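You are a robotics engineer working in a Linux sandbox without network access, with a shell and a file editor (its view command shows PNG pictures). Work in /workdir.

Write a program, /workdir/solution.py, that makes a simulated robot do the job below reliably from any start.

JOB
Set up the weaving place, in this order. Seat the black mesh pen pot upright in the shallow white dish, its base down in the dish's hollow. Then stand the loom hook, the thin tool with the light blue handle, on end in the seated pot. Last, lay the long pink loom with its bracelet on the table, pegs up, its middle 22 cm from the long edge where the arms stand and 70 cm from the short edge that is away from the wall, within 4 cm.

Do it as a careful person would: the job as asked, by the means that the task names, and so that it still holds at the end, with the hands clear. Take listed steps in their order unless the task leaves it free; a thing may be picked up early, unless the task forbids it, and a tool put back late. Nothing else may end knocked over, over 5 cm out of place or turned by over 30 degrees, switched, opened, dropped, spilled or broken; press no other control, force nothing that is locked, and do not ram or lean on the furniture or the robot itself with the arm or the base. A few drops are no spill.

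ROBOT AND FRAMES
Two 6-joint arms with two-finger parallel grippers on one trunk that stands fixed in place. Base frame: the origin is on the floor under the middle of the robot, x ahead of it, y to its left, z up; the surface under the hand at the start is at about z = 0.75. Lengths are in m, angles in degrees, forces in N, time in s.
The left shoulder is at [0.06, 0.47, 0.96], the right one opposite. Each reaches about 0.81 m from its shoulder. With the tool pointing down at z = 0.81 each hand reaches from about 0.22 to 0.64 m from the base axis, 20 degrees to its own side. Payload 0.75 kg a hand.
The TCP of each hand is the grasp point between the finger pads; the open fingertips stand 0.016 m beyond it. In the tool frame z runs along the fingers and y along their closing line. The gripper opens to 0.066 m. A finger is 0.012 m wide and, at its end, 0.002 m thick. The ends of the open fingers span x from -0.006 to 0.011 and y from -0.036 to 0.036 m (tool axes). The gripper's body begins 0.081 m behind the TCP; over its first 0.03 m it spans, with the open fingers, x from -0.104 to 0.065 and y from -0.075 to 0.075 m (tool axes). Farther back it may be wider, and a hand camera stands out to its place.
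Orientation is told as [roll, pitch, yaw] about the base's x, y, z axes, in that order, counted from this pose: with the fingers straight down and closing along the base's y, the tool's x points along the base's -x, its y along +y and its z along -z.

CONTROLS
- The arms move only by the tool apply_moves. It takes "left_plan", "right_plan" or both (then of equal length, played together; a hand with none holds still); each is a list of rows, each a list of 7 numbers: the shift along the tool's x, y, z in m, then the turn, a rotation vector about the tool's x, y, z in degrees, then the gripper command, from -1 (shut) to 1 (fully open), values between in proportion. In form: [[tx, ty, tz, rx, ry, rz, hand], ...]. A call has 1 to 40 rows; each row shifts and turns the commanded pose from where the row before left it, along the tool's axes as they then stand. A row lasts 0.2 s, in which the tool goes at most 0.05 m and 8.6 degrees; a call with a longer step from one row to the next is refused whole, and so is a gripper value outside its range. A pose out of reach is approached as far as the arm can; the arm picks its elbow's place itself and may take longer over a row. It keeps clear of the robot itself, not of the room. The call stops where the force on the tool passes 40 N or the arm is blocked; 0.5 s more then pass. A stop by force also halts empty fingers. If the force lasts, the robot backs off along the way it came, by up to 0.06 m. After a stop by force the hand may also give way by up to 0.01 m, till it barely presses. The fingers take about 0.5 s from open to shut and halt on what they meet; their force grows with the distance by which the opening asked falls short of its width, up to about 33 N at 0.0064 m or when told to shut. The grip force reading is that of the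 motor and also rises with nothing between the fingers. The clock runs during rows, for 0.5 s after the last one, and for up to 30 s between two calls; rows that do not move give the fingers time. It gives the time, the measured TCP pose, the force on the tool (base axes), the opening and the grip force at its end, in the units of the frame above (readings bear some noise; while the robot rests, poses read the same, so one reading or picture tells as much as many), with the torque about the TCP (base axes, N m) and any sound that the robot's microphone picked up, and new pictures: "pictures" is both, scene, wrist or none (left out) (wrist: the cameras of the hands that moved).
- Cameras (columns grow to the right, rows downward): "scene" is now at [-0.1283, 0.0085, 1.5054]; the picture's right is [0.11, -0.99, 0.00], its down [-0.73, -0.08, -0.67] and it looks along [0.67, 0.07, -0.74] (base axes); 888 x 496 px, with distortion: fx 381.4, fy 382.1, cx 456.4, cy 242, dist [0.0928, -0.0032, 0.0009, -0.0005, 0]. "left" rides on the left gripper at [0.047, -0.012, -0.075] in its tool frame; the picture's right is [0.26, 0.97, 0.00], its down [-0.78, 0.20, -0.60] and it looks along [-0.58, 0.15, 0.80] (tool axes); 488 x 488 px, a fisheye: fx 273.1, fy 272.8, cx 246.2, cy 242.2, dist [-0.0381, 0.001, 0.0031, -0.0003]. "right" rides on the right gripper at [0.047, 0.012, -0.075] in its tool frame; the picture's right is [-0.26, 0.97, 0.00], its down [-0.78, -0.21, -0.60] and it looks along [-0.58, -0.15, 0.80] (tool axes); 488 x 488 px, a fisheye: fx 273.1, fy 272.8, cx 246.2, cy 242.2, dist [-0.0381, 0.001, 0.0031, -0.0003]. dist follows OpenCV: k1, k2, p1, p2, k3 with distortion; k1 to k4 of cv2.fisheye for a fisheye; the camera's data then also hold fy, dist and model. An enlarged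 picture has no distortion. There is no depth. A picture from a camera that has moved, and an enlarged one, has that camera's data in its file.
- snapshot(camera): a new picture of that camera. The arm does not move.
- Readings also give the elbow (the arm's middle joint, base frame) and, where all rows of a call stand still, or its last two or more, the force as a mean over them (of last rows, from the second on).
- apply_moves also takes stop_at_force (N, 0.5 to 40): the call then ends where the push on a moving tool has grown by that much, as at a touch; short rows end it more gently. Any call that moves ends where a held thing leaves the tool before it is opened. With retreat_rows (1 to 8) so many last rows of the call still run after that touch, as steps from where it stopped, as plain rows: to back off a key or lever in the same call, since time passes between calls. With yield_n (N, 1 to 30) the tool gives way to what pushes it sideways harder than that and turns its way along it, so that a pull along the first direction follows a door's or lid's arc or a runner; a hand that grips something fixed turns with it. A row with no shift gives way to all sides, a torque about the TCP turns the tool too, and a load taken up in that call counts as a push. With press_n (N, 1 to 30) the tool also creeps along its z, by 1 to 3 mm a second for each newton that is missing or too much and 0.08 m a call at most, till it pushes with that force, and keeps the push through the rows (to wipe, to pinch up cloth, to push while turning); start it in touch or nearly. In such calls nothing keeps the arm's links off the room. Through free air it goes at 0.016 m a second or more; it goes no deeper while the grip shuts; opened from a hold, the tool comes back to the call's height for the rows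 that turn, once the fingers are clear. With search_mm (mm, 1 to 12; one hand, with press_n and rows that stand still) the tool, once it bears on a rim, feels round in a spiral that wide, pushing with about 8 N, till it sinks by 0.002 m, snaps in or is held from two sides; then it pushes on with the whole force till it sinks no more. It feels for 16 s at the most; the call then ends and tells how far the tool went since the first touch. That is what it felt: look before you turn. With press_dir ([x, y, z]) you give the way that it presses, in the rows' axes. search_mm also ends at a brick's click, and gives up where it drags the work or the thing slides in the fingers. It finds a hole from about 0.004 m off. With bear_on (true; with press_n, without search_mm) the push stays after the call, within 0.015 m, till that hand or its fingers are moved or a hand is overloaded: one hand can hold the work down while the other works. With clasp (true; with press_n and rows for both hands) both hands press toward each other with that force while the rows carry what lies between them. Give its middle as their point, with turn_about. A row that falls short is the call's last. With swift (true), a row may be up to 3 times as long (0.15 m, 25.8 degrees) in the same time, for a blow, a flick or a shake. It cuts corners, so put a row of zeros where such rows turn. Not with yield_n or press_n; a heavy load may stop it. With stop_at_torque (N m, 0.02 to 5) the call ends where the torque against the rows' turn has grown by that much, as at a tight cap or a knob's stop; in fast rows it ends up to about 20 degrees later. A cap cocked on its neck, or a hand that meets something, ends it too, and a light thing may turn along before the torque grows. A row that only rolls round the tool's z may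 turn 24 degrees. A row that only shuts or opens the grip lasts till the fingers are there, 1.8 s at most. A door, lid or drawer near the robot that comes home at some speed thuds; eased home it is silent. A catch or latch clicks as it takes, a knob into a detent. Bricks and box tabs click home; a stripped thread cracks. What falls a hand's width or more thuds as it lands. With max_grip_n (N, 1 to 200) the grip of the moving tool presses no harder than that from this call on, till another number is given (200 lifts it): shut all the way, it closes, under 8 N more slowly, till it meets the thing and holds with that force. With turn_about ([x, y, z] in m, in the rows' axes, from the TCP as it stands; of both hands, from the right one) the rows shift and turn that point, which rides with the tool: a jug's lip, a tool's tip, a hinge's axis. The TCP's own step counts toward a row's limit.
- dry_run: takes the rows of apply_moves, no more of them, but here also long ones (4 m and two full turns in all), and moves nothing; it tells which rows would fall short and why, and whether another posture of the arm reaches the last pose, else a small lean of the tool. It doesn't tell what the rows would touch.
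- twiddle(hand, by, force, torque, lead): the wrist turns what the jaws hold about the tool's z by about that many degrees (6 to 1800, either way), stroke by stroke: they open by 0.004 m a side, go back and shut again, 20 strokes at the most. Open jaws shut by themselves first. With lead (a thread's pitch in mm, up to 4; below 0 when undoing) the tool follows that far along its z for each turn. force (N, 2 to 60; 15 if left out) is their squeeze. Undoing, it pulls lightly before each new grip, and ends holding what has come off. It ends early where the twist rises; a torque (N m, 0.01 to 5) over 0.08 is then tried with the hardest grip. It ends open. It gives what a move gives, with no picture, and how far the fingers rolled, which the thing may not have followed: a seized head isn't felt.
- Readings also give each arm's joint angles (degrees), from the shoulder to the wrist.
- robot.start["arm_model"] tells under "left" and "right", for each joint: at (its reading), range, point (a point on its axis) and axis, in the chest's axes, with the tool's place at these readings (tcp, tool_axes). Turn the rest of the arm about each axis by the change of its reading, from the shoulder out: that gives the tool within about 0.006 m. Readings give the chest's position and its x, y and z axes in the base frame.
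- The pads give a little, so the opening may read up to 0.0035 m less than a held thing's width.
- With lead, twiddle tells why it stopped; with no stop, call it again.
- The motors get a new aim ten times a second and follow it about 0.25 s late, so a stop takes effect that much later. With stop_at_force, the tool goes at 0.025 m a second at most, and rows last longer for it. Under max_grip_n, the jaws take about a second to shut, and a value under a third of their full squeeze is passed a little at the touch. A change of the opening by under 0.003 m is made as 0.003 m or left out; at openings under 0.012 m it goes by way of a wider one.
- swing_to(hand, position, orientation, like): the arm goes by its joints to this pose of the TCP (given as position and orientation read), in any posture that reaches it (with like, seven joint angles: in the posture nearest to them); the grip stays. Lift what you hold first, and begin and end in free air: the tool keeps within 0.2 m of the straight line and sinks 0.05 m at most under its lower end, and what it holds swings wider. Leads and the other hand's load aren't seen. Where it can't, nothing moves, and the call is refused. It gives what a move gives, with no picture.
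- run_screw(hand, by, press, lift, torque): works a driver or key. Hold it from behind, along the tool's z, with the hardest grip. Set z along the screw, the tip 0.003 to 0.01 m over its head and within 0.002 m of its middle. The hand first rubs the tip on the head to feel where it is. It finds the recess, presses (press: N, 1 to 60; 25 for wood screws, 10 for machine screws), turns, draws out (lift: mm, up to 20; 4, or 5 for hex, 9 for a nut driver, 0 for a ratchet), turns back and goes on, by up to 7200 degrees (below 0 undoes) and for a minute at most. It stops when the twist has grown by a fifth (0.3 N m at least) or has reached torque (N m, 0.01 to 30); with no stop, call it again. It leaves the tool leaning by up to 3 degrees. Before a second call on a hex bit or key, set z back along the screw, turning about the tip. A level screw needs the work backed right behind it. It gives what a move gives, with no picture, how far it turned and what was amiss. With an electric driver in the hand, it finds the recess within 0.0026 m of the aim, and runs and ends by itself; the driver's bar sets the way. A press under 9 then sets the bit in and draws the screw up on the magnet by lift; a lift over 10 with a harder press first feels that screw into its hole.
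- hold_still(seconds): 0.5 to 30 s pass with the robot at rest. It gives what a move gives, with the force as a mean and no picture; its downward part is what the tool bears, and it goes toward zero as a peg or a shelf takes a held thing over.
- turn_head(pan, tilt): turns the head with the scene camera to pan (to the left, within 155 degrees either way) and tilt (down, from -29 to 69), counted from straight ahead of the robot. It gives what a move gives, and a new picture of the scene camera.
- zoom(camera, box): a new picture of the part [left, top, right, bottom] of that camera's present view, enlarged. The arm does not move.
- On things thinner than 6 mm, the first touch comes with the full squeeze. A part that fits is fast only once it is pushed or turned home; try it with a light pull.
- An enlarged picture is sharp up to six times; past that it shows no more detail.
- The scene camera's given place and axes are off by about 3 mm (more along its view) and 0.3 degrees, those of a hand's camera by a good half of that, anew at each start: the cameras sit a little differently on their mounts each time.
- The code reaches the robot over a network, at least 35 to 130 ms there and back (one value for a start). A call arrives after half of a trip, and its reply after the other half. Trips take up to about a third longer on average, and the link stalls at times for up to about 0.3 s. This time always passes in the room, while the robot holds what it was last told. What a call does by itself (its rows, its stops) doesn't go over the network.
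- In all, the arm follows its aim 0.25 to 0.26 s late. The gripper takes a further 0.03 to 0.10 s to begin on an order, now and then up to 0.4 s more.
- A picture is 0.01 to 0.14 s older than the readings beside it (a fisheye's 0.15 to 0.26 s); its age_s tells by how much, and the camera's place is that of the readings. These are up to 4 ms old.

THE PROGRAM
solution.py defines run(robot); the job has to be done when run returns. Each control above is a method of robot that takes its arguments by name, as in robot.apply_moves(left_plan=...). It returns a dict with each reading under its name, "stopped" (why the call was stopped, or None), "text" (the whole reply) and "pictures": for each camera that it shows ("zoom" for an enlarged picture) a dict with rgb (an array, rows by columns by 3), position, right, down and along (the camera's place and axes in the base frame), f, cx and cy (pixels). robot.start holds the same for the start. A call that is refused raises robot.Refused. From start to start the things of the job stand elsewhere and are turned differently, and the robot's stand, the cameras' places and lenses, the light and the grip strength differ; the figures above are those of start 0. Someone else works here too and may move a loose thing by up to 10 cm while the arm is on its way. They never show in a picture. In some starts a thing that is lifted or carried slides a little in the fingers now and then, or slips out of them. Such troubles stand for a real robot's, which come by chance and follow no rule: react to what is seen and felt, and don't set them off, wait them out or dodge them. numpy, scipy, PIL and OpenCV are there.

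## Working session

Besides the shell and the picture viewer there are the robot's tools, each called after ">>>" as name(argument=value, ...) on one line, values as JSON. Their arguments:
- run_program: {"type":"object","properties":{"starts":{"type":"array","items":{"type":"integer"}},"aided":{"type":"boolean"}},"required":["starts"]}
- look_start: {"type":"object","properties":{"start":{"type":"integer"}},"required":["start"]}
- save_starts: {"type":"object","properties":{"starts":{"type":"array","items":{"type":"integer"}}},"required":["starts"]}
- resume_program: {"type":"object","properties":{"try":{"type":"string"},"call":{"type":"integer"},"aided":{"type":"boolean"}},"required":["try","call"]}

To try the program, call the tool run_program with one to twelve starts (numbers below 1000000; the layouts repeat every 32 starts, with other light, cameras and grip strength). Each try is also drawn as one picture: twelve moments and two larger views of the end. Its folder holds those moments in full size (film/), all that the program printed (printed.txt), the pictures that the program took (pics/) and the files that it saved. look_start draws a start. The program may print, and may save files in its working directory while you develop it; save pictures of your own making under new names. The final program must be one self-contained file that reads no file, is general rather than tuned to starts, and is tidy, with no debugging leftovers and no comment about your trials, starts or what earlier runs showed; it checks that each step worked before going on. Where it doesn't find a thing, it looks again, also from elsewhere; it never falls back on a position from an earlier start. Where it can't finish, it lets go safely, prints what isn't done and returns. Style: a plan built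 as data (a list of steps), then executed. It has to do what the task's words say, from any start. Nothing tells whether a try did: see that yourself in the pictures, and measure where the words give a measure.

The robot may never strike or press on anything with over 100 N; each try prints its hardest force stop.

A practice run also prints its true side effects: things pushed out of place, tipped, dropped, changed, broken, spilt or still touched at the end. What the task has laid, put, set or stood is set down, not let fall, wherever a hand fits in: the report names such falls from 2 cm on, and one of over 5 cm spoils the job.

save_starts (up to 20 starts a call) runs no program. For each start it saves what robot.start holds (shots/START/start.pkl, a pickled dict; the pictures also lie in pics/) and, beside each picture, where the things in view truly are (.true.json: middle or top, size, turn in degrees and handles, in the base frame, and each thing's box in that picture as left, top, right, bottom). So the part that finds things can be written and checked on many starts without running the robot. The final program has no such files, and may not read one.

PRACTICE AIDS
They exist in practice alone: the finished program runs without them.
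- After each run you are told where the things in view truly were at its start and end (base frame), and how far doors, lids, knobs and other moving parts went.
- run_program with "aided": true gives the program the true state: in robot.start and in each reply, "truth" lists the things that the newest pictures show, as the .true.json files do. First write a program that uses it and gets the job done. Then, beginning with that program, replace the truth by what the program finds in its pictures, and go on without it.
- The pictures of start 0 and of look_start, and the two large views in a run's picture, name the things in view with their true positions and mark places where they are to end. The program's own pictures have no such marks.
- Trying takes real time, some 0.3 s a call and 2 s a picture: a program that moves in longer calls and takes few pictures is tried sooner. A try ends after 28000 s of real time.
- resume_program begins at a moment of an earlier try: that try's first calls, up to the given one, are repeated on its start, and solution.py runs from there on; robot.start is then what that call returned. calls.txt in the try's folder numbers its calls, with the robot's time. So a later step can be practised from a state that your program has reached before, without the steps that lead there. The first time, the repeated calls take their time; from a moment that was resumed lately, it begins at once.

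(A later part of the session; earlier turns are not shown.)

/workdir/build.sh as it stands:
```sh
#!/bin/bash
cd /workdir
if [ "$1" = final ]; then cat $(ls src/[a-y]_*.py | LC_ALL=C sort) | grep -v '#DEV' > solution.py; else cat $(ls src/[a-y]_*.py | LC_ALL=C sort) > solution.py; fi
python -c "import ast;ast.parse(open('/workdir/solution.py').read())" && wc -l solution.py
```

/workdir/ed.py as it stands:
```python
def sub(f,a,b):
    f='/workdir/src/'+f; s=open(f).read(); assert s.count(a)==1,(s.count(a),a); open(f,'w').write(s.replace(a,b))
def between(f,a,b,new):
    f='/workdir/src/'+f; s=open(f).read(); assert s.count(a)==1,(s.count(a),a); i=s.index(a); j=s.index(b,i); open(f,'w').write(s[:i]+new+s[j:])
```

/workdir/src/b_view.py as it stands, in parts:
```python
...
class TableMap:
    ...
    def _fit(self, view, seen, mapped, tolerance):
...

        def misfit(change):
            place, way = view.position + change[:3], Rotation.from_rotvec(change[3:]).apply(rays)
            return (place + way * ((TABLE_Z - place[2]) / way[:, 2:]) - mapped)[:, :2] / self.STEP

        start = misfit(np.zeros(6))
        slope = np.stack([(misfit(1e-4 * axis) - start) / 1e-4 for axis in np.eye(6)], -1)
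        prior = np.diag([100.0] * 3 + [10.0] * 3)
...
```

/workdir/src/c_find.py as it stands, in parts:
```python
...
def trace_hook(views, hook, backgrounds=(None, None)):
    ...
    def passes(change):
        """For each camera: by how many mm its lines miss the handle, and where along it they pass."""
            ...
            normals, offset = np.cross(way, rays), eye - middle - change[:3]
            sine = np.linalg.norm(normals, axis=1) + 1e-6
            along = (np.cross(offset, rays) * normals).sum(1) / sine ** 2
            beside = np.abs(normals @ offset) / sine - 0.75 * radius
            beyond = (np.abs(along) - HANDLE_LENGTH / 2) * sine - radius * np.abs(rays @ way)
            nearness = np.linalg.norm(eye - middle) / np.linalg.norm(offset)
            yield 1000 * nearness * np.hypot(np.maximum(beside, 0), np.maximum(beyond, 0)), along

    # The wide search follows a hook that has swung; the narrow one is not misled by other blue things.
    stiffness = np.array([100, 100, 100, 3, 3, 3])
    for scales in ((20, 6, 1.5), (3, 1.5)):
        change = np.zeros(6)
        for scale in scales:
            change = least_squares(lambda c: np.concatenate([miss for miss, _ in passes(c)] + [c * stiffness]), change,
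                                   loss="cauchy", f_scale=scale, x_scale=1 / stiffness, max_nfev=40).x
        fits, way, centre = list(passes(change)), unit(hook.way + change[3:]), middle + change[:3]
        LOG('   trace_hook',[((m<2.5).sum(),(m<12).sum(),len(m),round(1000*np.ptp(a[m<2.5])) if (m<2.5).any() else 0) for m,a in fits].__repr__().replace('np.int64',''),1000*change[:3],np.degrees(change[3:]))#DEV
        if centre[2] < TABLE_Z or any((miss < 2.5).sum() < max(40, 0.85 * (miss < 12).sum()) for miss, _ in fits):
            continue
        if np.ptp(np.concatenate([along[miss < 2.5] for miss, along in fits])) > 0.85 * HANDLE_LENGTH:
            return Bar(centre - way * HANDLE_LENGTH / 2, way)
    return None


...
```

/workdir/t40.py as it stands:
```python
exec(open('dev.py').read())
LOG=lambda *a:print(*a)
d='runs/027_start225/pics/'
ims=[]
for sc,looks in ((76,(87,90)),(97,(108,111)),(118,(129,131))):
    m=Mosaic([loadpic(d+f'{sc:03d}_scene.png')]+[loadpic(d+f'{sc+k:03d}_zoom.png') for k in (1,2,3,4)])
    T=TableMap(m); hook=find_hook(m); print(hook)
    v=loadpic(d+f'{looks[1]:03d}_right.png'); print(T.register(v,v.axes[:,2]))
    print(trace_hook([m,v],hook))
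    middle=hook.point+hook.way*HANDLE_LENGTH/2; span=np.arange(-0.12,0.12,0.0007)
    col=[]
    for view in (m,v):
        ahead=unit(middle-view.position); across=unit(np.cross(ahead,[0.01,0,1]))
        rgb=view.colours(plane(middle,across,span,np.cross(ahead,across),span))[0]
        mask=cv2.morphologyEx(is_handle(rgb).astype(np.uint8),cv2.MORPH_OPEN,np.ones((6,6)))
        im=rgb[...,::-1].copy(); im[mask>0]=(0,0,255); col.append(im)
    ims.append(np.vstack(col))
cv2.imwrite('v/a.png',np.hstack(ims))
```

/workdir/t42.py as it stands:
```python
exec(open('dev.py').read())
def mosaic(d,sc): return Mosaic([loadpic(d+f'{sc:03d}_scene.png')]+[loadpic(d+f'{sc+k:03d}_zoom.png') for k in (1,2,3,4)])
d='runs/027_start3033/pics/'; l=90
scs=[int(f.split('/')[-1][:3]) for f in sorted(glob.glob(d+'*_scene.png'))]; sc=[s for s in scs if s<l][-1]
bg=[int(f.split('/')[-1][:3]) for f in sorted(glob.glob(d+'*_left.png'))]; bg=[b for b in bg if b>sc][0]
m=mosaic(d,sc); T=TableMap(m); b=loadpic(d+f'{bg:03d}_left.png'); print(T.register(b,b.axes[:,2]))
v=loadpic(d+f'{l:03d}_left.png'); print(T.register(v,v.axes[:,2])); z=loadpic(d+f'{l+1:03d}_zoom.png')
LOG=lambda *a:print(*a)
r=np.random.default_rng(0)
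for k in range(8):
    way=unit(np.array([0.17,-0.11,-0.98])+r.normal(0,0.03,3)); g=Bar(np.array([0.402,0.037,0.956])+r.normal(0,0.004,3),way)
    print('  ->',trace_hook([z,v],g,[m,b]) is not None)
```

```bash
cd /workdir && python - <<'EOF'
from ed import *
sub('c_find.py','''    # The wide search follows a hook that has swung; the narrow one is not misled by other blue things.
    stiffness = np.array([100, 100, 100, 3, 3, 3])
''','''    def misfit(change):
        return np.concatenate([miss for miss, _ in passes(change)] + [np.tile(change * stiffness, 30)])

    # The wide search follows a hook that has swung; the narrow one is not misled by other blue things.
    stiffness = np.array([100, 100, 100, 3, 3, 3])
''')
sub('c_find.py','''            change = least_squares(lambda c: np.concatenate([miss for miss, _ in passes(c)] + [c * stiffness]), change,
                                   loss="cauchy", f_scale=scale, x_scale=1 / stiffness, max_nfev=40).x
''','''            change = least_squares(misfit, change, loss="cauchy", f_scale=scale, x_scale=1 / stiffness, max_nfev=40).x
''')
EOF
./build.sh && python t42.py && python t40.py
```

```text
1246 solution.py
True
True
   trace_hook [((65), (65), 65, 20), ((393), (395), 395, 87)] [ 1.833  1.102 -0.256] [-1.524 -1.348 -0.042]
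  -> True
   trace_hook [((61), (61), 61, 18), ((394), (395), 395, 84)] [6.258 1.082 0.41 ] [-2.742 -0.479 -0.389]
  -> True
   trace_hook [((68), (68), 68, 20), ((396), (398), 398, 85)] [8.863 1.321 1.27 ] [ 3.238 -0.264  0.535]
  -> True
   trace_hook [((67), (67), 67, 20), ((389), (390), 390, 83)] [-3.167  1.714 -0.941] [-1.322 -0.445 -0.174]
  -> True
   trace_hook [((64), (64), 64, 20), ((392), (392), 392, 86)] [5.334 1.459 0.261] [-1.899 -0.336 -0.268]
  -> True
   trace_hook [((64), (64), 64, 19), ((386), (388), 388, 83)] [ 1.878 -0.144 -0.009] [ 1.027  2.127 -0.006]
  -> True
   trace_hook [((73), (73), 73, 83), ((392), (392), 392, 87)] [-3.254  4.284 -1.455] [-0.136 -1.769  0.245]
  -> True
   trace_hook [((61), (61), 61, 17), ((360), (360), 360, 80)] [ 1.32  -3.56   0.005] [-2.333  4.747 -0.42 ]
  -> True
   hook votes -20.63583803674479 -19.062049084703037 0.0896677533248219
Bar(point=array([ 0.503, -0.434,  0.756]), way=array([-0.993, -0.116,  0.   ]))
True
   trace_hook [((109), (246), 1148, 23), ((312), (487), 723, 93)] [  4.203 -30.589  90.691] [49.787 16.547 -2.315]
   trace_hook [((459), (466), 1148, 88), ((549), (555), 723, 88)] [-2.773 -2.472 -0.042] [ 0.2   -0.898 -2.138]
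Bar(point=array([ 0.5  , -0.436,  0.758]), way=array([-0.991, -0.132, -0.037]))
   hook votes -20.625734922109828 -19.04105942048736 0.08901007398361671
Bar(point=array([ 0.505, -0.435,  0.756]), way=array([-0.993, -0.114,  0.   ]))
True
   trace_hook [((109), (244), 1087, 23), ((364), (539), 779, 93)] [  4.099 -29.478  92.674] [56.927  6.545  0.002]
   trace_hook [((465), (471), 1087, 87), ((559), (564), 779, 88)] [-3.22  -2.501 -0.088] [ 0.284 -0.999 -2.93 ]
Bar(point=array([ 0.502, -0.437,  0.758]), way=array([-0.99 , -0.132, -0.051]))
   hook votes -20.630469937779605 -19.04861064332554 0.08837038101684827
Bar(point=array([ 0.504, -0.435,  0.756]), way=array([-0.993, -0.115,  0.   ]))
True
   trace_hook [((114), (261), 1117, 23), ((378), (560), 791, 93)] [  2.43  -29.135  92.705] [54.367 10.152 -0.807]
   trace_hook [((458), (464), 1117, 85), ((549), (555), 791, 88)] [-3.362 -2.564 -0.085] [ 0.305 -1.063 -3.038]
Bar(point=array([ 0.501, -0.437,  0.758]), way=array([-0.99 , -0.134, -0.053]))
```

```bash
cd /workdir && ./build.sh final && python lint.py && cp solution.py final_028.py
```

```text
1198 solution.py
```

>>> resume_program(try="027_start225", call=63)

```text
start 225: the program ran to its end; ended at 203 s after 86 calls; force stops 0; side effects: none; picture: runs/028_start225/film.png
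truly, at the start (base frame, m): pen pot middle [0.522, 0.166, 0.799], turned 99.0 degrees; dish top [0.36, 0.025, 0.758], turned -90.0 degrees; loom hook middle [0.367, -0.431, 0.756], turned -176.0 degrees; pot top [0.522, 0.166, 0.754], turned 99.0 degrees; pink peg loom middle [0.37, -0.118, 0.765], turned -27.0 degrees; craft table top [0.58, -0.19, 0.75], turned -90.0 degrees; starburst bracelet middle [0.37, -0.12, 0.774], turned -27.0 degrees; letter bead middle [0.398, -0.215, 0.761], turned 116.0 degrees; letter bead middle [0.403, -0.23, 0.762], turned -88.0 degrees; letter bead middle [0.402, -0.238, 0.762], turned 97.0 degrees; letter bead middle [0.418, -0.228, 0.762], turned -87.0 degrees; loom band middle [0.407, -0.25, 0.761], turned -86.0 degrees; loom band middle [0.437, -0.211, 0.756], turned -82.0 degrees; loom band middle [0.41, -0.251, 0.76], turned -88.0 degrees; loom band middle [0.414, -0.25, 0.761], turned -93.0 degrees; letter bead middle [0.429, -0.242, 0.761], turned -77.0 degrees
truly, at the end (base frame, m): pen pot middle [0.36, 0.025, 0.814], turned 79.0 degrees; dish top [0.36, 0.025, 0.758], turned -90.0 degrees; loom hook middle [0.354, 0.027, 0.828], turned -27.0 degrees; pot top [0.361, 0.027, 0.769], turned 79.0 degrees; pink peg loom middle [0.516, -0.041, 0.765], turned -36.0 degrees; craft table top [0.58, -0.19, 0.75], turned -90.0 degrees; pencil middle [0.33, -0.53, 0.753], turned 180.0 degrees; clay pendant middle [0.388, -0.524, 0.753], turned -30.0 degrees; bead bowl middle [0.385, 0.36, 0.773], turned -90.0 degrees; felt dauber middle [0.465, -0.49, 0.782], turned -90.0 degrees; clay pendant middle [0.37, -0.604, 0.753], turned -130.0 degrees; bead scale middle [0.45, 0.535, 0.759], turned 90.0 degrees; gel pot lid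 middle [0.375, -0.675, 0.775], turned 90.0 degrees; blue lid middle [0.535, 0.385, 0.813], turned -90.0 degrees; pot of glazing gel middle [0.375, -0.675, 0.763], turned 90.0 degrees; tub of blue beads middle [0.535, 0.385, 0.783], turned -90.0 degrees
truly, parts that move: clear key slides from 0 (shut) to 2 (open) mm: -0 at the start, -0 to -0 on the way, -0 at the end; count key slides from 0 (shut) to 2 (open) mm: -0 at the start, -0 to -0 on the way, -0 at the end
Going to stand the loom hook in the pot.
Going to lay the loom in its place.
```

>>> run_program(starts=[300,301,302,303,304,305,306,307,308,309,310,321])

```text
start 300: the program ran to its end; ended at 186 s after 127 calls; force stops 0; side effects: none; picture: runs/029_start300/film.png
truly, at the start (base frame, m): pen pot middle [0.575, 0.064, 0.799], turned 167.0 degrees; dish top [0.31, 0.025, 0.758], turned -90.0 degrees; loom hook middle [0.29, -0.352, 0.756], turned -90.0 degrees; pot top [0.575, 0.064, 0.754], turned 167.0 degrees; pink peg loom middle [0.32, -0.118, 0.765], turned -27.0 degrees; craft table top [0.53, -0.19, 0.75], turned -90.0 degrees; count key middle [0.384, 0.148, 0.78], slid to -0.0 (shut 0.0, open 0.002); clear key middle [0.386, 0.18, 0.78], slid to -0.0 (shut 0.0, open 0.002); band counter middle [0.37, 0.16, 0.764], turned 90.0 degrees; loom band middle [0.428, -0.217, 0.764], turned -78.0 degrees; loom band middle [0.432, -0.204, 0.766], turned -71.0 degrees; loom band middle [0.373, -0.253, 0.765], turned -106.0 degrees; loom band middle [0.433, -0.21, 0.765], turned -78.0 degrees; loom band middle [0.371, -0.256, 0.764], turned -101.0 degrees; loom band middle [0.43, -0.203, 0.764], turned -75.0 degrees; letter bead middle [0.379, -0.242, 0.761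], turned -77.0 degrees
truly, at the end (base frame, m): pen pot middle [0.31, 0.026, 0.814], turned 146.0 degrees; dish top [0.31, 0.026, 0.758], turned -89.0 degrees; loom hook middle [0.305, 0.028, 0.827], turned -36.0 degrees; pot top [0.31, 0.026, 0.769], turned 146.0 degrees; pink peg loom middle [0.464, -0.033, 0.765], turned -31.0 degrees; craft table top [0.53, -0.19, 0.75], turned -90.0 degrees; pencil middle [0.28, -0.53, 0.753], turned 180.0 degrees; felt dauber middle [0.415, -0.49, 0.782], turned -90.0 degrees; clay pendant middle [0.338, -0.524, 0.753], turned -30.0 degrees; bead bowl middle [0.335, 0.36, 0.773], turned -90.0 degrees; blue lid middle [0.485, 0.385, 0.813], turned -90.0 degrees; bead scale middle [0.4, 0.535, 0.759], turned 90.0 degrees; clay pendant middle [0.32, -0.604, 0.753], turned -130.0 degrees; gel pot lid middle [0.325, -0.675, 0.775], turned 90.0 degrees; tub of blue beads middle [0.485, 0.385, 0.783], turned -90.0 degrees; red lid middle [0.49, 0.3, 0.813], turned -90.0 degrees
truly, parts that move: count key slides from 0 (shut) to 2 (open) mm: -0 at the start, -0 to -0 on the way, -0 at the end; clear key slides from 0 (shut) to 2 (open) mm: -0 at the start, -0 to -0 on the way, -0 at the end; ink pad lid turns from 0 (shut) to 180 (open) degrees: 180 at the start, 180 to 180 on the way, 180 at the end; press lever turns from 0 (shut) to 62 (open) degrees: -0 at the start, -0 to -0 on the way, -0 at the end
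Going to seat the pen pot in the dish.
Going to stand the loom hook in the pot.
Going to lay the loom in its place.

start 301: the program ran to its end; ended at 219 s after 153 calls; force stops 0; side effects: none; picture: runs/029_start301/film.png
truly, at the start (base frame, m): pen pot middle [0.618, 0.103, 0.799], turned 172.0 degrees; dish top [0.36, 0.025, 0.758], turned -90.0 degrees; loom hook middle [0.34, -0.352, 0.756], turned -90.0 degrees; pink peg loom middle [0.37, -0.118, 0.765], turned -27.0 degrees; craft table top [0.58, -0.19, 0.75], turned -90.0 degrees; starburst bracelet middle [0.37, -0.12, 0.774], turned -27.0 degrees; loom band middle [0.425, -0.292, 0.754], turned -81.0 degrees; clear bead box middle [0.475, -0.295, 0.76], turned -80.0 degrees; bead scale middle [0.45, 0.535, 0.759], turned 90.0 degrees; bead scale tare button middle [0.536, 0.59, 0.769], slid to -0.0 (shut 0.0, open 0.002); bead dish middle [0.36, 0.025, 0.762], turned -90.0 degrees; bead box lid middle [0.614, -0.27, 0.759], turned to 186.0 degrees (shut 0.0, open 186.0); rubber band middle [0.354, 0.102, 0.751]; rubber band middle [0.325, 0.102, 0.751]; felt dauber middle [0.465, -0.49, 0.782], turned -90.0 degrees; dial middle [0.66, 0.59, 0.798], turned to 0.0 degrees (shut 0.0, open 355.0)
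truly, at the end (base frame, m): pen pot middle [0.361, 0.024, 0.814], turned 149.0 degrees; dish top [0.361, 0.024, 0.758], turned -91.0 degrees; loom hook middle [0.357, 0.027, 0.828], turned -38.0 degrees; pot top [0.361, 0.024, 0.769], turned 149.0 degrees; pink peg loom middle [0.518, -0.046, 0.765], turned -38.0 degrees; craft table top [0.58, -0.19, 0.75], turned -90.0 degrees; pencil middle [0.33, -0.53, 0.753], turned 180.0 degrees; clay pendant middle [0.388, -0.524, 0.753], turned -30.0 degrees; bead bowl middle [0.385, 0.36, 0.773], turned -90.0 degrees; felt dauber middle [0.465, -0.49, 0.782], turned -90.0 degrees; clay pendant middle [0.37, -0.604, 0.753], turned -130.0 degrees; bead scale middle [0.45, 0.535, 0.759], turned 90.0 degrees; gel pot lid middle [0.375, -0.675, 0.775], turned 90.0 degrees; blue lid middle [0.535, 0.385, 0.813], turned -90.0 degrees; pot of glazing gel middle [0.375, -0.675, 0.763], turned 90.0 degrees; tub of blue beads middle [0.535, 0.385, 0.783], turned -90.0 degrees
truly, parts that move: bead scale tare button slides from 0 (shut) to 2 (open) mm: -0 at the start, -0 to -0 on the way, -0 at the end; bead box lid turns from 0 (shut) to 186 (open) degrees: 186 at the start, 186 to 186 on the way, 186 at the end; dial turns from 0 (shut) to 355 (open) degrees: 0 at the start, 0 to 0 on the way, 0 at the end; clear key slides from 0 (shut) to 2 (open) mm: -0 at the start, -0 to -0 on the way, -0 at the end; count key slides from 0 (shut) to 2 (open) mm: -0 at the start, -0 to -0 on the way, -0 at the end; ink pad lid turns from 0 (shut) to 180 (open) degrees: 180 at the start, 180 to 180 on the way, 180 at the end
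Going to seat the pen pot in the dish.
Going to stand the loom hook in the pot.
Going to lay the loom in its place.
Trouble: the right arm stopped: stopped in row 14 (right hand): the held thing left the tool; the commanded pose is now the measured one
Going to lay the loom in its place.

start 302: the program ran to its end; ended at 177 s after 123 calls; force stops 0; side effects: none; picture: runs/029_start302/film.png
truly, at the start (base frame, m): pen pot middle [0.485, -0.086, 0.799], turned 40.0 degrees; dish top [0.31, 0.025, 0.758], turned -90.0 degrees; loom hook middle [0.271, -0.356, 0.756], turned -97.0 degrees; pot top [0.485, -0.086, 0.754], turned 40.0 degrees; pink peg loom middle [0.32, -0.118, 0.765], turned -27.0 degrees; craft table top [0.53, -0.19, 0.75], turned -90.0 degrees; count key middle [0.384, 0.148, 0.78], slid to -0.0 (shut 0.0, open 0.002); bead dish middle [0.31, 0.025, 0.762], turned -90.0 degrees; clear key middle [0.386, 0.18, 0.78], slid to -0.0 (shut 0.0, open 0.002); band counter middle [0.37, 0.16, 0.764], turned 90.0 degrees; rubber band middle [0.304, 0.102, 0.751]; rubber band middle [0.304, 0.124, 0.751]; rubber band middle [0.275, 0.102, 0.751]; rubber band middle [0.303, 0.145, 0.751]; rubber band middle [0.278, 0.124, 0.751]; rubber band middle [0.276, 0.147, 0.751]
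truly, at the end (base frame, m): pen pot middle [0.31, 0.025, 0.814], turned 68.0 degrees; dish top [0.31, 0.025, 0.758], turned -90.0 degrees; loom hook middle [0.305, 0.026, 0.828], turned -26.0 degrees; pot top [0.309, 0.025, 0.769], turned 68.0 degrees; pink peg loom middle [0.464, -0.036, 0.765], turned -35.0 degrees; craft table top [0.53, -0.19, 0.75], turned -90.0 degrees; pencil middle [0.28, -0.53, 0.753], turned 180.0 degrees; felt dauber middle [0.415, -0.49, 0.782], turned -90.0 degrees; clay pendant middle [0.338, -0.524, 0.753], turned -30.0 degrees; bead bowl middle [0.335, 0.36, 0.773], turned -90.0 degrees; bead scale middle [0.4, 0.535, 0.759], turned 90.0 degrees; blue lid middle [0.485, 0.385, 0.813], turned -90.0 degrees; clay pendant middle [0.32, -0.604, 0.753], turned -130.0 degrees; gel pot lid middle [0.325, -0.675, 0.775], turned 90.0 degrees; tub of blue beads middle [0.485, 0.385, 0.783], turned -90.0 degrees; red lid middle [0.49, 0.3, 0.813], turned -90.0 degrees
truly, parts that move: count key slides from 0 (shut) to 2 (open) mm: -0 at the start, -0 to -0 on the way, -0 at the end; clear key slides from 0 (shut) to 2 (open) mm: -0 at the start, -0 to -0 on the way, -0 at the end; press lever turns from 0 (shut) to 62 (open) degrees: -0 at the start, -0 to -0 on the way, -0 at the end
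Going to seat the pen pot in the dish.
Going to stand the loom hook in the pot.
Going to lay the loom in its place.

start 303: the program ran to its end; ended at 216 s after 147 calls; force stops 0; side effects: none; picture: runs/029_start303/film.png
truly, at the start (base frame, m): pen pot middle [0.594, -0.017, 0.799], turned 16.0 degrees; dish top [0.36, 0.025, 0.758], turned -90.0 degrees; loom hook middle [0.336, -0.37, 0.756], turned 81.0 degrees; pot top [0.594, -0.017, 0.754], turned 16.0 degrees; pink peg loom middle [0.37, -0.118, 0.765], turned -27.0 degrees; craft table top [0.58, -0.19, 0.75], turned -90.0 degrees; bead scale middle [0.45, 0.535, 0.759], turned 90.0 degrees; bead scale tare button middle [0.536, 0.59, 0.769], slid to -0.0 (shut 0.0, open 0.002); starburst bracelet middle [0.37, -0.12, 0.774], turned -27.0 degrees; clear bead box middle [0.475, -0.295, 0.76], turned -80.0 degrees; dial middle [0.66, 0.59, 0.798], turned to 0.0 degrees (shut 0.0, open 355.0); blue lid middle [0.535, 0.385, 0.813], turned -90.0 degrees; kitchen timer middle [0.66, 0.59, 0.767], turned 90.0 degrees; bead bowl middle [0.385, 0.36, 0.773], turned -90.0 degrees; tub of blue beads middle [0.535, 0.385, 0.783], turned -90.0 degrees; bead dish middle [0.36, 0.025, 0.762], turned -90.0 degrees
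truly, at the end (base frame, m): pen pot middle [0.362, 0.026, 0.814], turned 36.0 degrees; dish top [0.362, 0.026, 0.758], turned -89.0 degrees; loom hook middle [0.36, 0.031, 0.827], turned -52.0 degrees; pot top [0.363, 0.025, 0.769], turned 36.0 degrees; pink peg loom middle [0.521, -0.04, 0.765], turned -39.0 degrees; craft table top [0.58, -0.19, 0.75], turned -90.0 degrees; pencil middle [0.33, -0.53, 0.753], turned 180.0 degrees; clay pendant middle [0.388, -0.524, 0.753], turned -30.0 degrees; bead bowl middle [0.385, 0.36, 0.773], turned -90.0 degrees; felt dauber middle [0.465, -0.49, 0.782], turned -90.0 degrees; clay pendant middle [0.37, -0.604, 0.753], turned -130.0 degrees; bead scale middle [0.45, 0.535, 0.759], turned 90.0 degrees; gel pot lid middle [0.375, -0.675, 0.775], turned 90.0 degrees; blue lid middle [0.535, 0.385, 0.813], turned -90.0 degrees; pot of glazing gel middle [0.375, -0.675, 0.763], turned 90.0 degrees; tub of blue beads middle [0.535, 0.385, 0.783], turned -90.0 degrees
truly, parts that move: bead scale tare button slides from 0 (shut) to 2 (open) mm: -0 at the start, -0 to -0 on the way, -0 at the end; dial turns from 0 (shut) to 355 (open) degrees: 0 at the start, 0 to 0 on the way, 0 at the end; ink pad lid turns from 0 (shut) to 180 (open) degrees: 180 at the start, 180 to 180 on the way, 180 at the end; bead box lid turns from 0 (shut) to 186 (open) degrees: 186 at the start, 186 to 186 on the way, 186 at the end; count key slides from 0 (shut) to 2 (open) mm: -0 at the start, -0 to -0 on the way, -0 at the end; clear key slides from 0 (shut) to 2 (open) mm: -0 at the start, -0 to -0 on the way, -0 at the end
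Going to seat the pen pot in the dish.
Going to stand the loom hook in the pot.
Trouble: the hook is no longer where it was
Going to stand the loom hook in the pot.
Going to lay the loom in its place.

start 304: the program ran to its end; ended at 181 s after 126 calls; force stops 0; side effects: none; picture: runs/029_start304/film.png
truly, at the start (base frame, m): pen pot middle [0.545, -0.009, 0.799], turned -62.0 degrees; dish top [0.36, 0.025, 0.758], turned -90.0 degrees; loom hook middle [0.335, -0.358, 0.756], turned 104.0 degrees; pink peg loom middle [0.37, -0.118, 0.765], turned -27.0 degrees; craft table top [0.58, -0.19, 0.75], turned -90.0 degrees; bead dish middle [0.36, 0.025, 0.762], turned -90.0 degrees; count key middle [0.434, 0.148, 0.78], slid to -0.0 (shut 0.0, open 0.002); rubber band middle [0.354, 0.102, 0.751]; rubber band middle [0.325, 0.102, 0.751]; rubber band middle [0.354, 0.124, 0.751]; rubber band middle [0.328, 0.124, 0.751]; loom band middle [0.421, -0.256, 0.764], turned -101.0 degrees; loom band middle [0.423, -0.253, 0.765], turned -106.0 degrees; rubber band middle [0.353, 0.146, 0.751]; band counter middle [0.42, 0.16, 0.764], turned 90.0 degrees; loom band middle [0.407, -0.25, 0.761], turned -86.0 degrees
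truly, at the end (base frame, m): pen pot middle [0.36, 0.025, 0.814], turned -43.0 degrees; dish top [0.36, 0.025, 0.758], turned -90.0 degrees; loom hook middle [0.354, 0.019, 0.828], turned 3.0 degrees; pot top [0.361, 0.027, 0.769], turned -43.0 degrees; pink peg loom middle [0.516, -0.04, 0.765], turned -39.0 degrees; craft table top [0.58, -0.19, 0.75], turned -90.0 degrees; pencil middle [0.33, -0.53, 0.753], turned 180.0 degrees; clay pendant middle [0.388, -0.524, 0.753], turned -30.0 degrees; bead bowl middle [0.385, 0.36, 0.773], turned -90.0 degrees; felt dauber middle [0.465, -0.49, 0.782], turned -90.0 degrees; clay pendant middle [0.37, -0.604, 0.753], turned -130.0 degrees; bead scale middle [0.45, 0.535, 0.759], turned 90.0 degrees; gel pot lid middle [0.375, -0.675, 0.775], turned 90.0 degrees; blue lid middle [0.535, 0.385, 0.813], turned -90.0 degrees; pot of glazing gel middle [0.375, -0.675, 0.763], turned 90.0 degrees; tub of blue beads middle [0.535, 0.385, 0.783], turned -90.0 degrees
truly, parts that move: count key slides from 0 (shut) to 2 (open) mm: -0 at the start, -0 to -0 on the way, -0 at the end; ink pad lid turns from 0 (shut) to 180 (open) degrees: 180 at the start, 180 to 180 on the way, 180 at the end; clear key slides from 0 (shut) to 2 (open) mm: -0 at the start, -0 to -0 on the way, -0 at the end
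Going to seat the pen pot in the dish.
Going to stand the loom hook in the pot.
Going to lay the loom in its place.

start 305: the program ran to its end; ended at 176 s after 124 calls; force stops 0; side effects: none; picture: runs/029_start305/film.png
truly, at the start (base frame, m): pen pot middle [0.487, -0.068, 0.799], turned -11.0 degrees; dish top [0.31, -0.025, 0.758], turned -90.0 degrees; loom hook middle [0.29, -0.402, 0.756], turned -90.0 degrees; pot top [0.487, -0.068, 0.754], turned -11.0 degrees; pink peg loom middle [0.32, -0.168, 0.765], turned -27.0 degrees; craft table top [0.53, -0.24, 0.75], turned -90.0 degrees; clear bead box middle [0.425, -0.345, 0.76], turned -80.0 degrees; loom band middle [0.371, -0.306, 0.764], turned -101.0 degrees; letter bead middle [0.39, -0.377, 0.755], turned -26.0 degrees; letter bead middle [0.386, -0.358, 0.755], turned 12.0 degrees; letter bead middle [0.38, -0.379, 0.755], turned 137.0 degrees; letter bead middle [0.376, -0.36, 0.755], turned -147.0 degrees; rubber band middle [0.412, -0.363, 0.753]; loom band middle [0.362, -0.31, 0.761], turned -88.0 degrees; letter bead middle [0.367, -0.361, 0.755], turned 54.0 degrees; loom band middle [0.403, -0.333, 0.754], turned -80.0 degrees
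truly, at the end (base frame, m): pen pot middle [0.31, -0.025, 0.814], turned 6.0 degrees; dish top [0.31, -0.025, 0.758], turned -91.0 degrees; loom hook middle [0.306, -0.021, 0.828], turned -36.0 degrees; pot top [0.31, -0.024, 0.769], turned 6.0 degrees; pink peg loom middle [0.469, -0.089, 0.765], turned -35.0 degrees; craft table top [0.53, -0.24, 0.75], turned -90.0 degrees; bead scale middle [0.4, 0.485, 0.759], turned 90.0 degrees; felt dauber middle [0.415, -0.54, 0.782], turned -90.0 degrees; pencil middle [0.28, -0.58, 0.753], turned 180.0 degrees; clay pendant middle [0.338, -0.574, 0.753], turned -30.0 degrees; bead bowl middle [0.335, 0.31, 0.773], turned -90.0 degrees; blue lid middle [0.485, 0.335, 0.813], turned -90.0 degrees; loom band middle [0.357, -0.3, 0.761], turned -86.0 degrees; clay pendant middle [0.32, -0.654, 0.753], turned -130.0 degrees; clear bead box middle [0.425, -0.345, 0.76], turned -80.0 degrees; bead scale tare button middle [0.486, 0.54, 0.769], slid to -0.0 (shut 0.0, open 0.002)
truly, parts that move: ink pad lid turns from 0 (shut) to 180 (open) degrees: 180 at the start, 180 to 180 on the way, 180 at the end; count key slides from 0 (shut) to 2 (open) mm: -0 at the start, -0 to -0 on the way, -0 at the end; clear key slides from 0 (shut) to 2 (open) mm: -0 at the start, -0 to -0 on the way, -0 at the end; bead scale tare button slides from 0 (shut) to 2 (open) mm: -0 at the start, -0 to -0 on the way, -0 at the end
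Going to seat the pen pot in the dish.
Going to stand the loom hook in the pot.
Going to lay the loom in its place.

start 306: the program ran to its end; ended at 173 s after 123 calls; force stops 0; side effects: none; picture: runs/029_start306/film.png
truly, at the start (base frame, m): pen pot middle [0.541, 0.07, 0.799], turned -159.0 degrees; dish top [0.36, 0.025, 0.758], turned -90.0 degrees; loom hook middle [0.34, -0.352, 0.756], turned -90.0 degrees; pink peg loom middle [0.37, -0.118, 0.765], turned -27.0 degrees; craft table top [0.58, -0.19, 0.75], turned -90.0 degrees; count key middle [0.434, 0.148, 0.78], slid to -0.0 (shut 0.0, open 0.002); clear key middle [0.436, 0.18, 0.78], slid to -0.0 (shut 0.0, open 0.002); rubber band middle [0.326, 0.147, 0.751]; rubber band middle [0.328, 0.124, 0.751]; rubber band middle [0.353, 0.145, 0.751]; rubber band middle [0.354, 0.124, 0.751]; rubber band middle [0.328, 0.171, 0.751]; rubber band middle [0.353, 0.169, 0.751]; rubber band middle [0.325, 0.102, 0.751]; band counter middle [0.42, 0.16, 0.764], turned 90.0 degrees; rubber band middle [0.354, 0.102, 0.751]
truly, at the end (base frame, m): pen pot middle [0.36, 0.025, 0.814], turned -170.0 degrees; dish top [0.36, 0.025, 0.758], turned -90.0 degrees; loom hook middle [0.354, 0.02, 0.828], turned -4.0 degrees; pot top [0.36, 0.026, 0.769], turned -170.0 degrees; pink peg loom middle [0.518, -0.037, 0.765], turned -35.0 degrees; craft table top [0.58, -0.19, 0.75], turned -90.0 degrees; pencil middle [0.33, -0.53, 0.753], turned 180.0 degrees; clay pendant middle [0.388, -0.524, 0.753], turned -30.0 degrees; bead bowl middle [0.385, 0.36, 0.773], turned -90.0 degrees; felt dauber middle [0.465, -0.49, 0.782], turned -90.0 degrees; clay pendant middle [0.37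, -0.604, 0.753], turned -130.0 degrees; bead scale middle [0.45, 0.535, 0.759], turned 90.0 degrees; blue lid middle [0.535, 0.385, 0.813], turned -90.0 degrees; gel pot lid middle [0.375, -0.675, 0.775], turned 90.0 degrees; pot of glazing gel middle [0.375, -0.675, 0.763], turned 90.0 degrees; tub of blue beads middle [0.535, 0.385, 0.783], turned -90.0 degrees
truly, parts that move: count key slides from 0 (shut) to 2 (open) mm: -0 at the start, -0 to -0 on the way, -0 at the end; clear key slides from 0 (shut) to 2 (open) mm: -0 at the start, -0 to -0 on the way, -0 at the end; ink pad lid turns from 0 (shut) to 180 (open) degrees: 180 at the start, 180 to 180 on the way, 180 at the end
Going to seat the pen pot in the dish.
Going to stand the loom hook in the pot.
Going to lay the loom in its place.

start 307: the program ran to its end; ended at 212 s after 152 calls; force stops 0; side effects: none; picture: runs/029_start307/film.png
truly, at the start (base frame, m): pen pot middle [0.495, -0.021, 0.799], turned 17.0 degrees; dish top [0.31, 0.025, 0.758], turned -90.0 degrees; loom hook middle [0.29, -0.352, 0.756], turned -90.0 degrees; pot top [0.495, -0.021, 0.754], turned 17.0 degrees; pink peg loom middle [0.32, -0.118, 0.765], turned -27.0 degrees; craft table top [0.53, -0.19, 0.75], turned -90.0 degrees; loom band middle [0.371, -0.256, 0.764], turned -101.0 degrees; loom band middle [0.357, -0.25, 0.761], turned -86.0 degrees; loom band middle [0.364, -0.25, 0.761], turned -93.0 degrees; loom band middle [0.363, -0.26, 0.761], turned -88.0 degrees; loom band middle [0.432, -0.204, 0.766], turned -71.0 degrees; loom band middle [0.424, -0.203, 0.763], turned -79.0 degrees; loom band middle [0.396, -0.246, 0.757], turned -81.0 degrees; loom band middle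 [0.391, -0.215, 0.756], turned -80.0 degrees; starburst bracelet middle [0.32, -0.12, 0.774], turned -27.0 degrees; loom band middle [0.391, -0.223, 0.753], turned -80.0 degrees
truly, at the end (base frame, m): pen pot middle [0.311, 0.026, 0.814], turned 35.0 degrees; dish top [0.311, 0.026, 0.758], turned -90.0 degrees; loom hook middle [0.307, 0.03, 0.828], turned -49.0 degrees; pot top [0.311, 0.029, 0.769], turned 35.0 degrees; pink peg loom middle [0.469, -0.036, 0.765], turned -38.0 degrees; craft table top [0.53, -0.19, 0.75], turned -90.0 degrees; pencil middle [0.28, -0.53, 0.753], turned 180.0 degrees; felt dauber middle [0.415, -0.49, 0.782], turned -90.0 degrees; clay pendant middle [0.338, -0.524, 0.753], turned -30.0 degrees; bead bowl middle [0.335, 0.36, 0.773], turned -90.0 degrees; bead scale middle [0.4, 0.535, 0.759], turned 90.0 degrees; blue lid middle [0.485, 0.385, 0.813], turned -90.0 degrees; clay pendant middle [0.32, -0.604, 0.753], turned -130.0 degrees; gel pot lid middle [0.325, -0.675, 0.775], turned 90.0 degrees; tub of blue beads middle [0.485, 0.385, 0.783], turned -90.0 degrees; pot of glazing gel middle [0.325, -0.675, 0.763], turned 90.0 degrees
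truly, parts that move: ink pad lid turns from 0 (shut) to 180 (open) degrees: 180 at the start, 180 to 180 on the way, 180 at the end; count key slides from 0 (shut) to 2 (open) mm: -0 at the start, -0 to -0 on the way, -0 at the end; bead box lid turns from 0 (shut) to 186 (open) degrees: 186 at the start, 186 to 186 on the way, 186 at the end; clear key slides from 0 (shut) to 2 (open) mm: -0 at the start, -0 to -0 on the way, -0 at the end; press lever turns from 0 (shut) to 62 (open) degrees: -0 at the start, -0 to -0 on the way, -0 at the end
Going to seat the pen pot in the dish.
Going to stand the loom hook in the pot.
Going to lay the loom in its place.
Trouble: the right arm stopped: stopped in row 5 (right hand): the held thing left the tool; the commanded pose is now the measured one
Going to lay the loom in its place.

start 308: the program ran to its end; ended at 185 s after 124 calls; force stops 0; side effects: none; picture: runs/029_start308/film.png
truly, at the start (base frame, m): pen pot middle [0.509, -0.003, 0.799], turned -90.0 degrees; dish top [0.31, 0.025, 0.758], turned -90.0 degrees; loom hook middle [0.29, -0.352, 0.756], turned -90.0 degrees; pink peg loom middle [0.32, -0.118, 0.765], turned -27.0 degrees; craft table top [0.53, -0.19, 0.75], turned -90.0 degrees; count key middle [0.384, 0.148, 0.78], slid to -0.0 (shut 0.0, open 0.002); clear key middle [0.386, 0.18, 0.78], slid to -0.0 (shut 0.0, open 0.002); band counter middle [0.37, 0.16, 0.764], turned 90.0 degrees; bead dish middle [0.31, 0.025, 0.762], turned -90.0 degrees; rubber band middle [0.304, 0.102, 0.751]; rubber band middle [0.304, 0.124, 0.751]; rubber band middle [0.275, 0.102, 0.751]; rubber band middle [0.303, 0.145, 0.751]; rubber band middle [0.278, 0.124, 0.751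]; rubber band middle [0.303, 0.169, 0.751]; rubber band middle [0.276, 0.147, 0.751]
truly, at the end (base frame, m): pen pot middle [0.311, 0.025, 0.814], turned -65.0 degrees; dish top [0.311, 0.025, 0.758], turned -90.0 degrees; loom hook middle [0.31, 0.03, 0.828], turned -46.0 degrees; pot top [0.311, 0.025, 0.769], turned -65.0 degrees; pink peg loom middle [0.47, -0.038, 0.765], turned -35.0 degrees; craft table top [0.53, -0.19, 0.75], turned -90.0 degrees; pencil middle [0.28, -0.53, 0.753], turned 180.0 degrees; felt dauber middle [0.415, -0.49, 0.782], turned -90.0 degrees; bead bowl middle [0.335, 0.36, 0.773], turned -90.0 degrees; clay pendant middle [0.338, -0.524, 0.753], turned -30.0 degrees; bead scale middle [0.4, 0.535, 0.759], turned 90.0 degrees; blue lid middle [0.485, 0.385, 0.813], turned -90.0 degrees; clay pendant middle [0.32, -0.604, 0.753], turned -130.0 degrees; gel pot lid middle [0.325, -0.675, 0.775], turned 90.0 degrees; tub of blue beads middle [0.485, 0.385, 0.783], turned -90.0 degrees; red lid middle [0.49, 0.3, 0.813], turned -90.0 degrees
truly, parts that move: count key slides from 0 (shut) to 2 (open) mm: -0 at the start, -0 to -0 on the way, -0 at the end; clear key slides from 0 (shut) to 2 (open) mm: -0 at the start, -0 to -0 on the way, -0 at the end; ink pad lid turns from 0 (shut) to 180 (open) degrees: 180 at the start, 180 to 180 on the way, 180 at the end
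Going to seat the pen pot in the dish.
Going to stand the loom hook in the pot.
Going to lay the loom in its place.

start 309: the program ran to its end; ended at 211 s after 151 calls; force stops 0; side effects: none; picture: runs/029_start309/film.png
truly, at the start (base frame, m): pen pot middle [0.54, 0.018, 0.799], turned -51.0 degrees; dish top [0.31, 0.025, 0.758], turned -90.0 degrees; loom hook middle [0.311, -0.393, 0.756], turned -94.0 degrees; pot top [0.54, 0.018, 0.754], turned -51.0 degrees; pink peg loom middle [0.32, -0.118, 0.765], turned -27.0 degrees; craft table top [0.53, -0.19, 0.75], turned -90.0 degrees; count key middle [0.384, 0.148, 0.78], slid to -0.0 (shut 0.0, open 0.002); clear key middle [0.386, 0.18, 0.78], slid to -0.0 (shut 0.0, open 0.002); band counter middle [0.37, 0.16, 0.764], turned 90.0 degrees; rubber band middle [0.304, 0.102, 0.751]; rubber band middle [0.304, 0.124, 0.751]; rubber band middle [0.303, 0.146, 0.751]; rubber band middle [0.278, 0.124, 0.751]; bead dish middle [0.31, 0.025, 0.762], turned -90.0 degrees; rubber band middle [0.275, 0.102, 0.751]; rubber band middle [0.303, 0.169, 0.751]
truly, at the end (base frame, m): pen pot middle [0.31, 0.025, 0.814], turned -63.0 degrees; dish top [0.31, 0.025, 0.758], turned -90.0 degrees; loom hook middle [0.307, 0.029, 0.828], turned -37.0 degrees; pot top [0.31, 0.025, 0.769], turned -63.0 degrees; pink peg loom middle [0.469, -0.042, 0.765], turned -42.0 degrees; craft table top [0.53, -0.19, 0.75], turned -90.0 degrees; pencil middle [0.28, -0.53, 0.753], turned 180.0 degrees; felt dauber middle [0.415, -0.49, 0.782], turned -90.0 degrees; clay pendant middle [0.338, -0.524, 0.753], turned -30.0 degrees; bead bowl middle [0.335, 0.36, 0.773], turned -90.0 degrees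; bead scale middle [0.4, 0.535, 0.759], turned 90.0 degrees; blue lid middle [0.485, 0.385, 0.813], turned -90.0 degrees; clay pendant middle [0.32, -0.604, 0.753], turned -130.0 degrees; gel pot lid middle [0.325, -0.675, 0.775], turned 90.0 degrees; tub of blue beads middle [0.485, 0.385, 0.783], turned -90.0 degrees; pot of glazing gel middle [0.325, -0.675, 0.763], turned 90.0 degrees
truly, parts that move: count key slides from 0 (shut) to 2 (open) mm: -0 at the start, -0 to -0 on the way, -0 at the end; clear key slides from 0 (shut) to 2 (open) mm: -0 at the start, -0 to -0 on the way, -0 at the end; ink pad lid turns from 0 (shut) to 180 (open) degrees: 180 at the start, 180 to 180 on the way, 180 at the end; press lever turns from 0 (shut) to 62 (open) degrees: -0 at the start, -0 to -0 on the way, -0 at the end
Going to seat the pen pot in the dish.
Going to stand the loom hook in the pot.
Going to lay the loom in its place.
Trouble: the right arm stopped: stopped in row 6 (right hand): the held thing left the tool; the commanded pose is now the measured one
Going to lay the loom in its place.

start 310: the program ran to its end; ended at 178 s after 125 calls; force stops 0; side effects: none; picture: runs/029_start310/film.png
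truly, at the start (base frame, m): pen pot middle [0.502, 0.088, 0.799], turned 119.0 degrees; dish top [0.31, 0.025, 0.758], turned -90.0 degrees; loom hook middle [0.29, -0.352, 0.756], turned -90.0 degrees; pot top [0.502, 0.088, 0.754], turned 119.0 degrees; pink peg loom middle [0.32, -0.118, 0.765], turned -27.0 degrees; craft table top [0.53, -0.19, 0.75], turned -90.0 degrees; count key middle [0.384, 0.148, 0.78], slid to -0.0 (shut 0.0, open 0.002); clear key middle [0.386, 0.18, 0.78], slid to -0.0 (shut 0.0, open 0.002); band counter middle [0.37, 0.16, 0.764], turned 90.0 degrees; rubber band middle [0.304, 0.124, 0.751]; rubber band middle [0.304, 0.102, 0.751]; rubber band middle [0.303, 0.146, 0.751]; rubber band middle [0.278, 0.124, 0.751]; rubber band middle [0.275, 0.102, 0.751]; rubber band middle [0.303, 0.169, 0.751]; rubber band middle [0.276, 0.147, 0.751]
truly, at the end (base frame, m): pen pot middle [0.311, 0.025, 0.814], turned 99.0 degrees; dish top [0.311, 0.025, 0.758], turned -90.0 degrees; loom hook middle [0.308, 0.032, 0.828], turned -47.0 degrees; pot top [0.311, 0.024, 0.769], turned 99.0 degrees; pink peg loom middle [0.469, -0.04, 0.765], turned -34.0 degrees; craft table top [0.53, -0.19, 0.75], turned -90.0 degrees; pencil middle [0.28, -0.53, 0.753], turned 180.0 degrees; felt dauber middle [0.415, -0.49, 0.782], turned -90.0 degrees; clay pendant middle [0.338, -0.524, 0.753], turned -30.0 degrees; bead bowl middle [0.335, 0.36, 0.773], turned -90.0 degrees; bead scale middle [0.4, 0.535, 0.759], turned 90.0 degrees; blue lid middle [0.485, 0.385, 0.813], turned -90.0 degrees; clay pendant middle [0.32, -0.604, 0.753], turned -130.0 degrees; gel pot lid middle [0.325, -0.675, 0.775], turned 90.0 degrees; tub of blue beads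 middle [0.485, 0.385, 0.783], turned -90.0 degrees; red lid middle [0.49, 0.3, 0.813], turned -90.0 degrees
truly, parts that move: count key slides from 0 (shut) to 2 (open) mm: -0 at the start, -0 to -0 on the way, -0 at the end; clear key slides from 0 (shut) to 2 (open) mm: -0 at the start, -0 to -0 on the way, -0 at the end; ink pad lid turns from 0 (shut) to 180 (open) degrees: 180 at the start, 180 to 180 on the way, 180 at the end; press lever turns from 0 (shut) to 62 (open) degrees: -0 at the start, -0 to -0 on the way, -0 at the end
Going to seat the pen pot in the dish.
Going to stand the loom hook in the pot.
Going to lay the loom in its place.

start 321: the program ran to its end; ended at 174 s after 126 calls; force stops 0; side effects: none; picture: runs/029_start321/film.png
truly, at the start (base frame, m): pen pot middle [0.522, 0.166, 0.799], turned 99.0 degrees; dish top [0.36, 0.025, 0.758], turned -90.0 degrees; loom hook middle [0.367, -0.431, 0.756], turned -176.0 degrees; pink peg loom middle [0.37, -0.118, 0.765], turned -27.0 degrees; craft table top [0.58, -0.19, 0.75], turned -90.0 degrees; starburst bracelet middle [0.37, -0.12, 0.774], turned -27.0 degrees; bead dish middle [0.36, 0.025, 0.762], turned -90.0 degrees; bead scale middle [0.45, 0.535, 0.759], turned 90.0 degrees; clear bead box middle [0.475, -0.295, 0.76], turned -80.0 degrees; rubber band middle [0.325, 0.102, 0.751]; rubber band middle [0.354, 0.102, 0.751]; rubber band middle [0.328, 0.124, 0.751]; rubber band middle [0.354, 0.124, 0.751]; count key middle [0.434, 0.148, 0.78], slid to -0.0 (shut 0.0, open 0.002); rubber band middle [0.353, 0.145, 0.751]; rubber band middle [0.326, 0.147, 0.751]
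truly, at the end (base frame, m): pen pot middle [0.36, 0.026, 0.814], turned 77.0 degrees; dish top [0.36, 0.026, 0.758], turned -90.0 degrees; loom hook middle [0.357, 0.029, 0.827], turned -46.0 degrees; pot top [0.361, 0.026, 0.769], turned 77.0 degrees; pink peg loom middle [0.518, -0.039, 0.765], turned -37.0 degrees; craft table top [0.58, -0.19, 0.75], turned -90.0 degrees; pencil middle [0.33, -0.53, 0.753], turned 180.0 degrees; clay pendant middle [0.388, -0.524, 0.753], turned -30.0 degrees; bead bowl middle [0.385, 0.36, 0.773], turned -90.0 degrees; felt dauber middle [0.465, -0.49, 0.782], turned -90.0 degrees; clay pendant middle [0.37, -0.604, 0.753], turned -130.0 degrees; bead scale middle [0.45, 0.535, 0.759], turned 90.0 degrees; gel pot lid middle [0.375, -0.675, 0.775], turned 90.0 degrees; blue lid middle [0.535, 0.385, 0.813], turned -90.0 degrees; pot of glazing gel middle [0.375, -0.675, 0.763], turned 90.0 degrees; tub of blue beads middle [0.535, 0.385, 0.783], turned -90.0 degrees
truly, parts that move: count key slides from 0 (shut) to 2 (open) mm: -0 at the start, -0 to -0 on the way, -0 at the end; clear key slides from 0 (shut) to 2 (open) mm: -0 at the start, -0 to -0 on the way, -0 at the end
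Going to seat the pen pot in the dish.
Going to stand the loom hook in the pot.
Going to lay the loom in its place.
```

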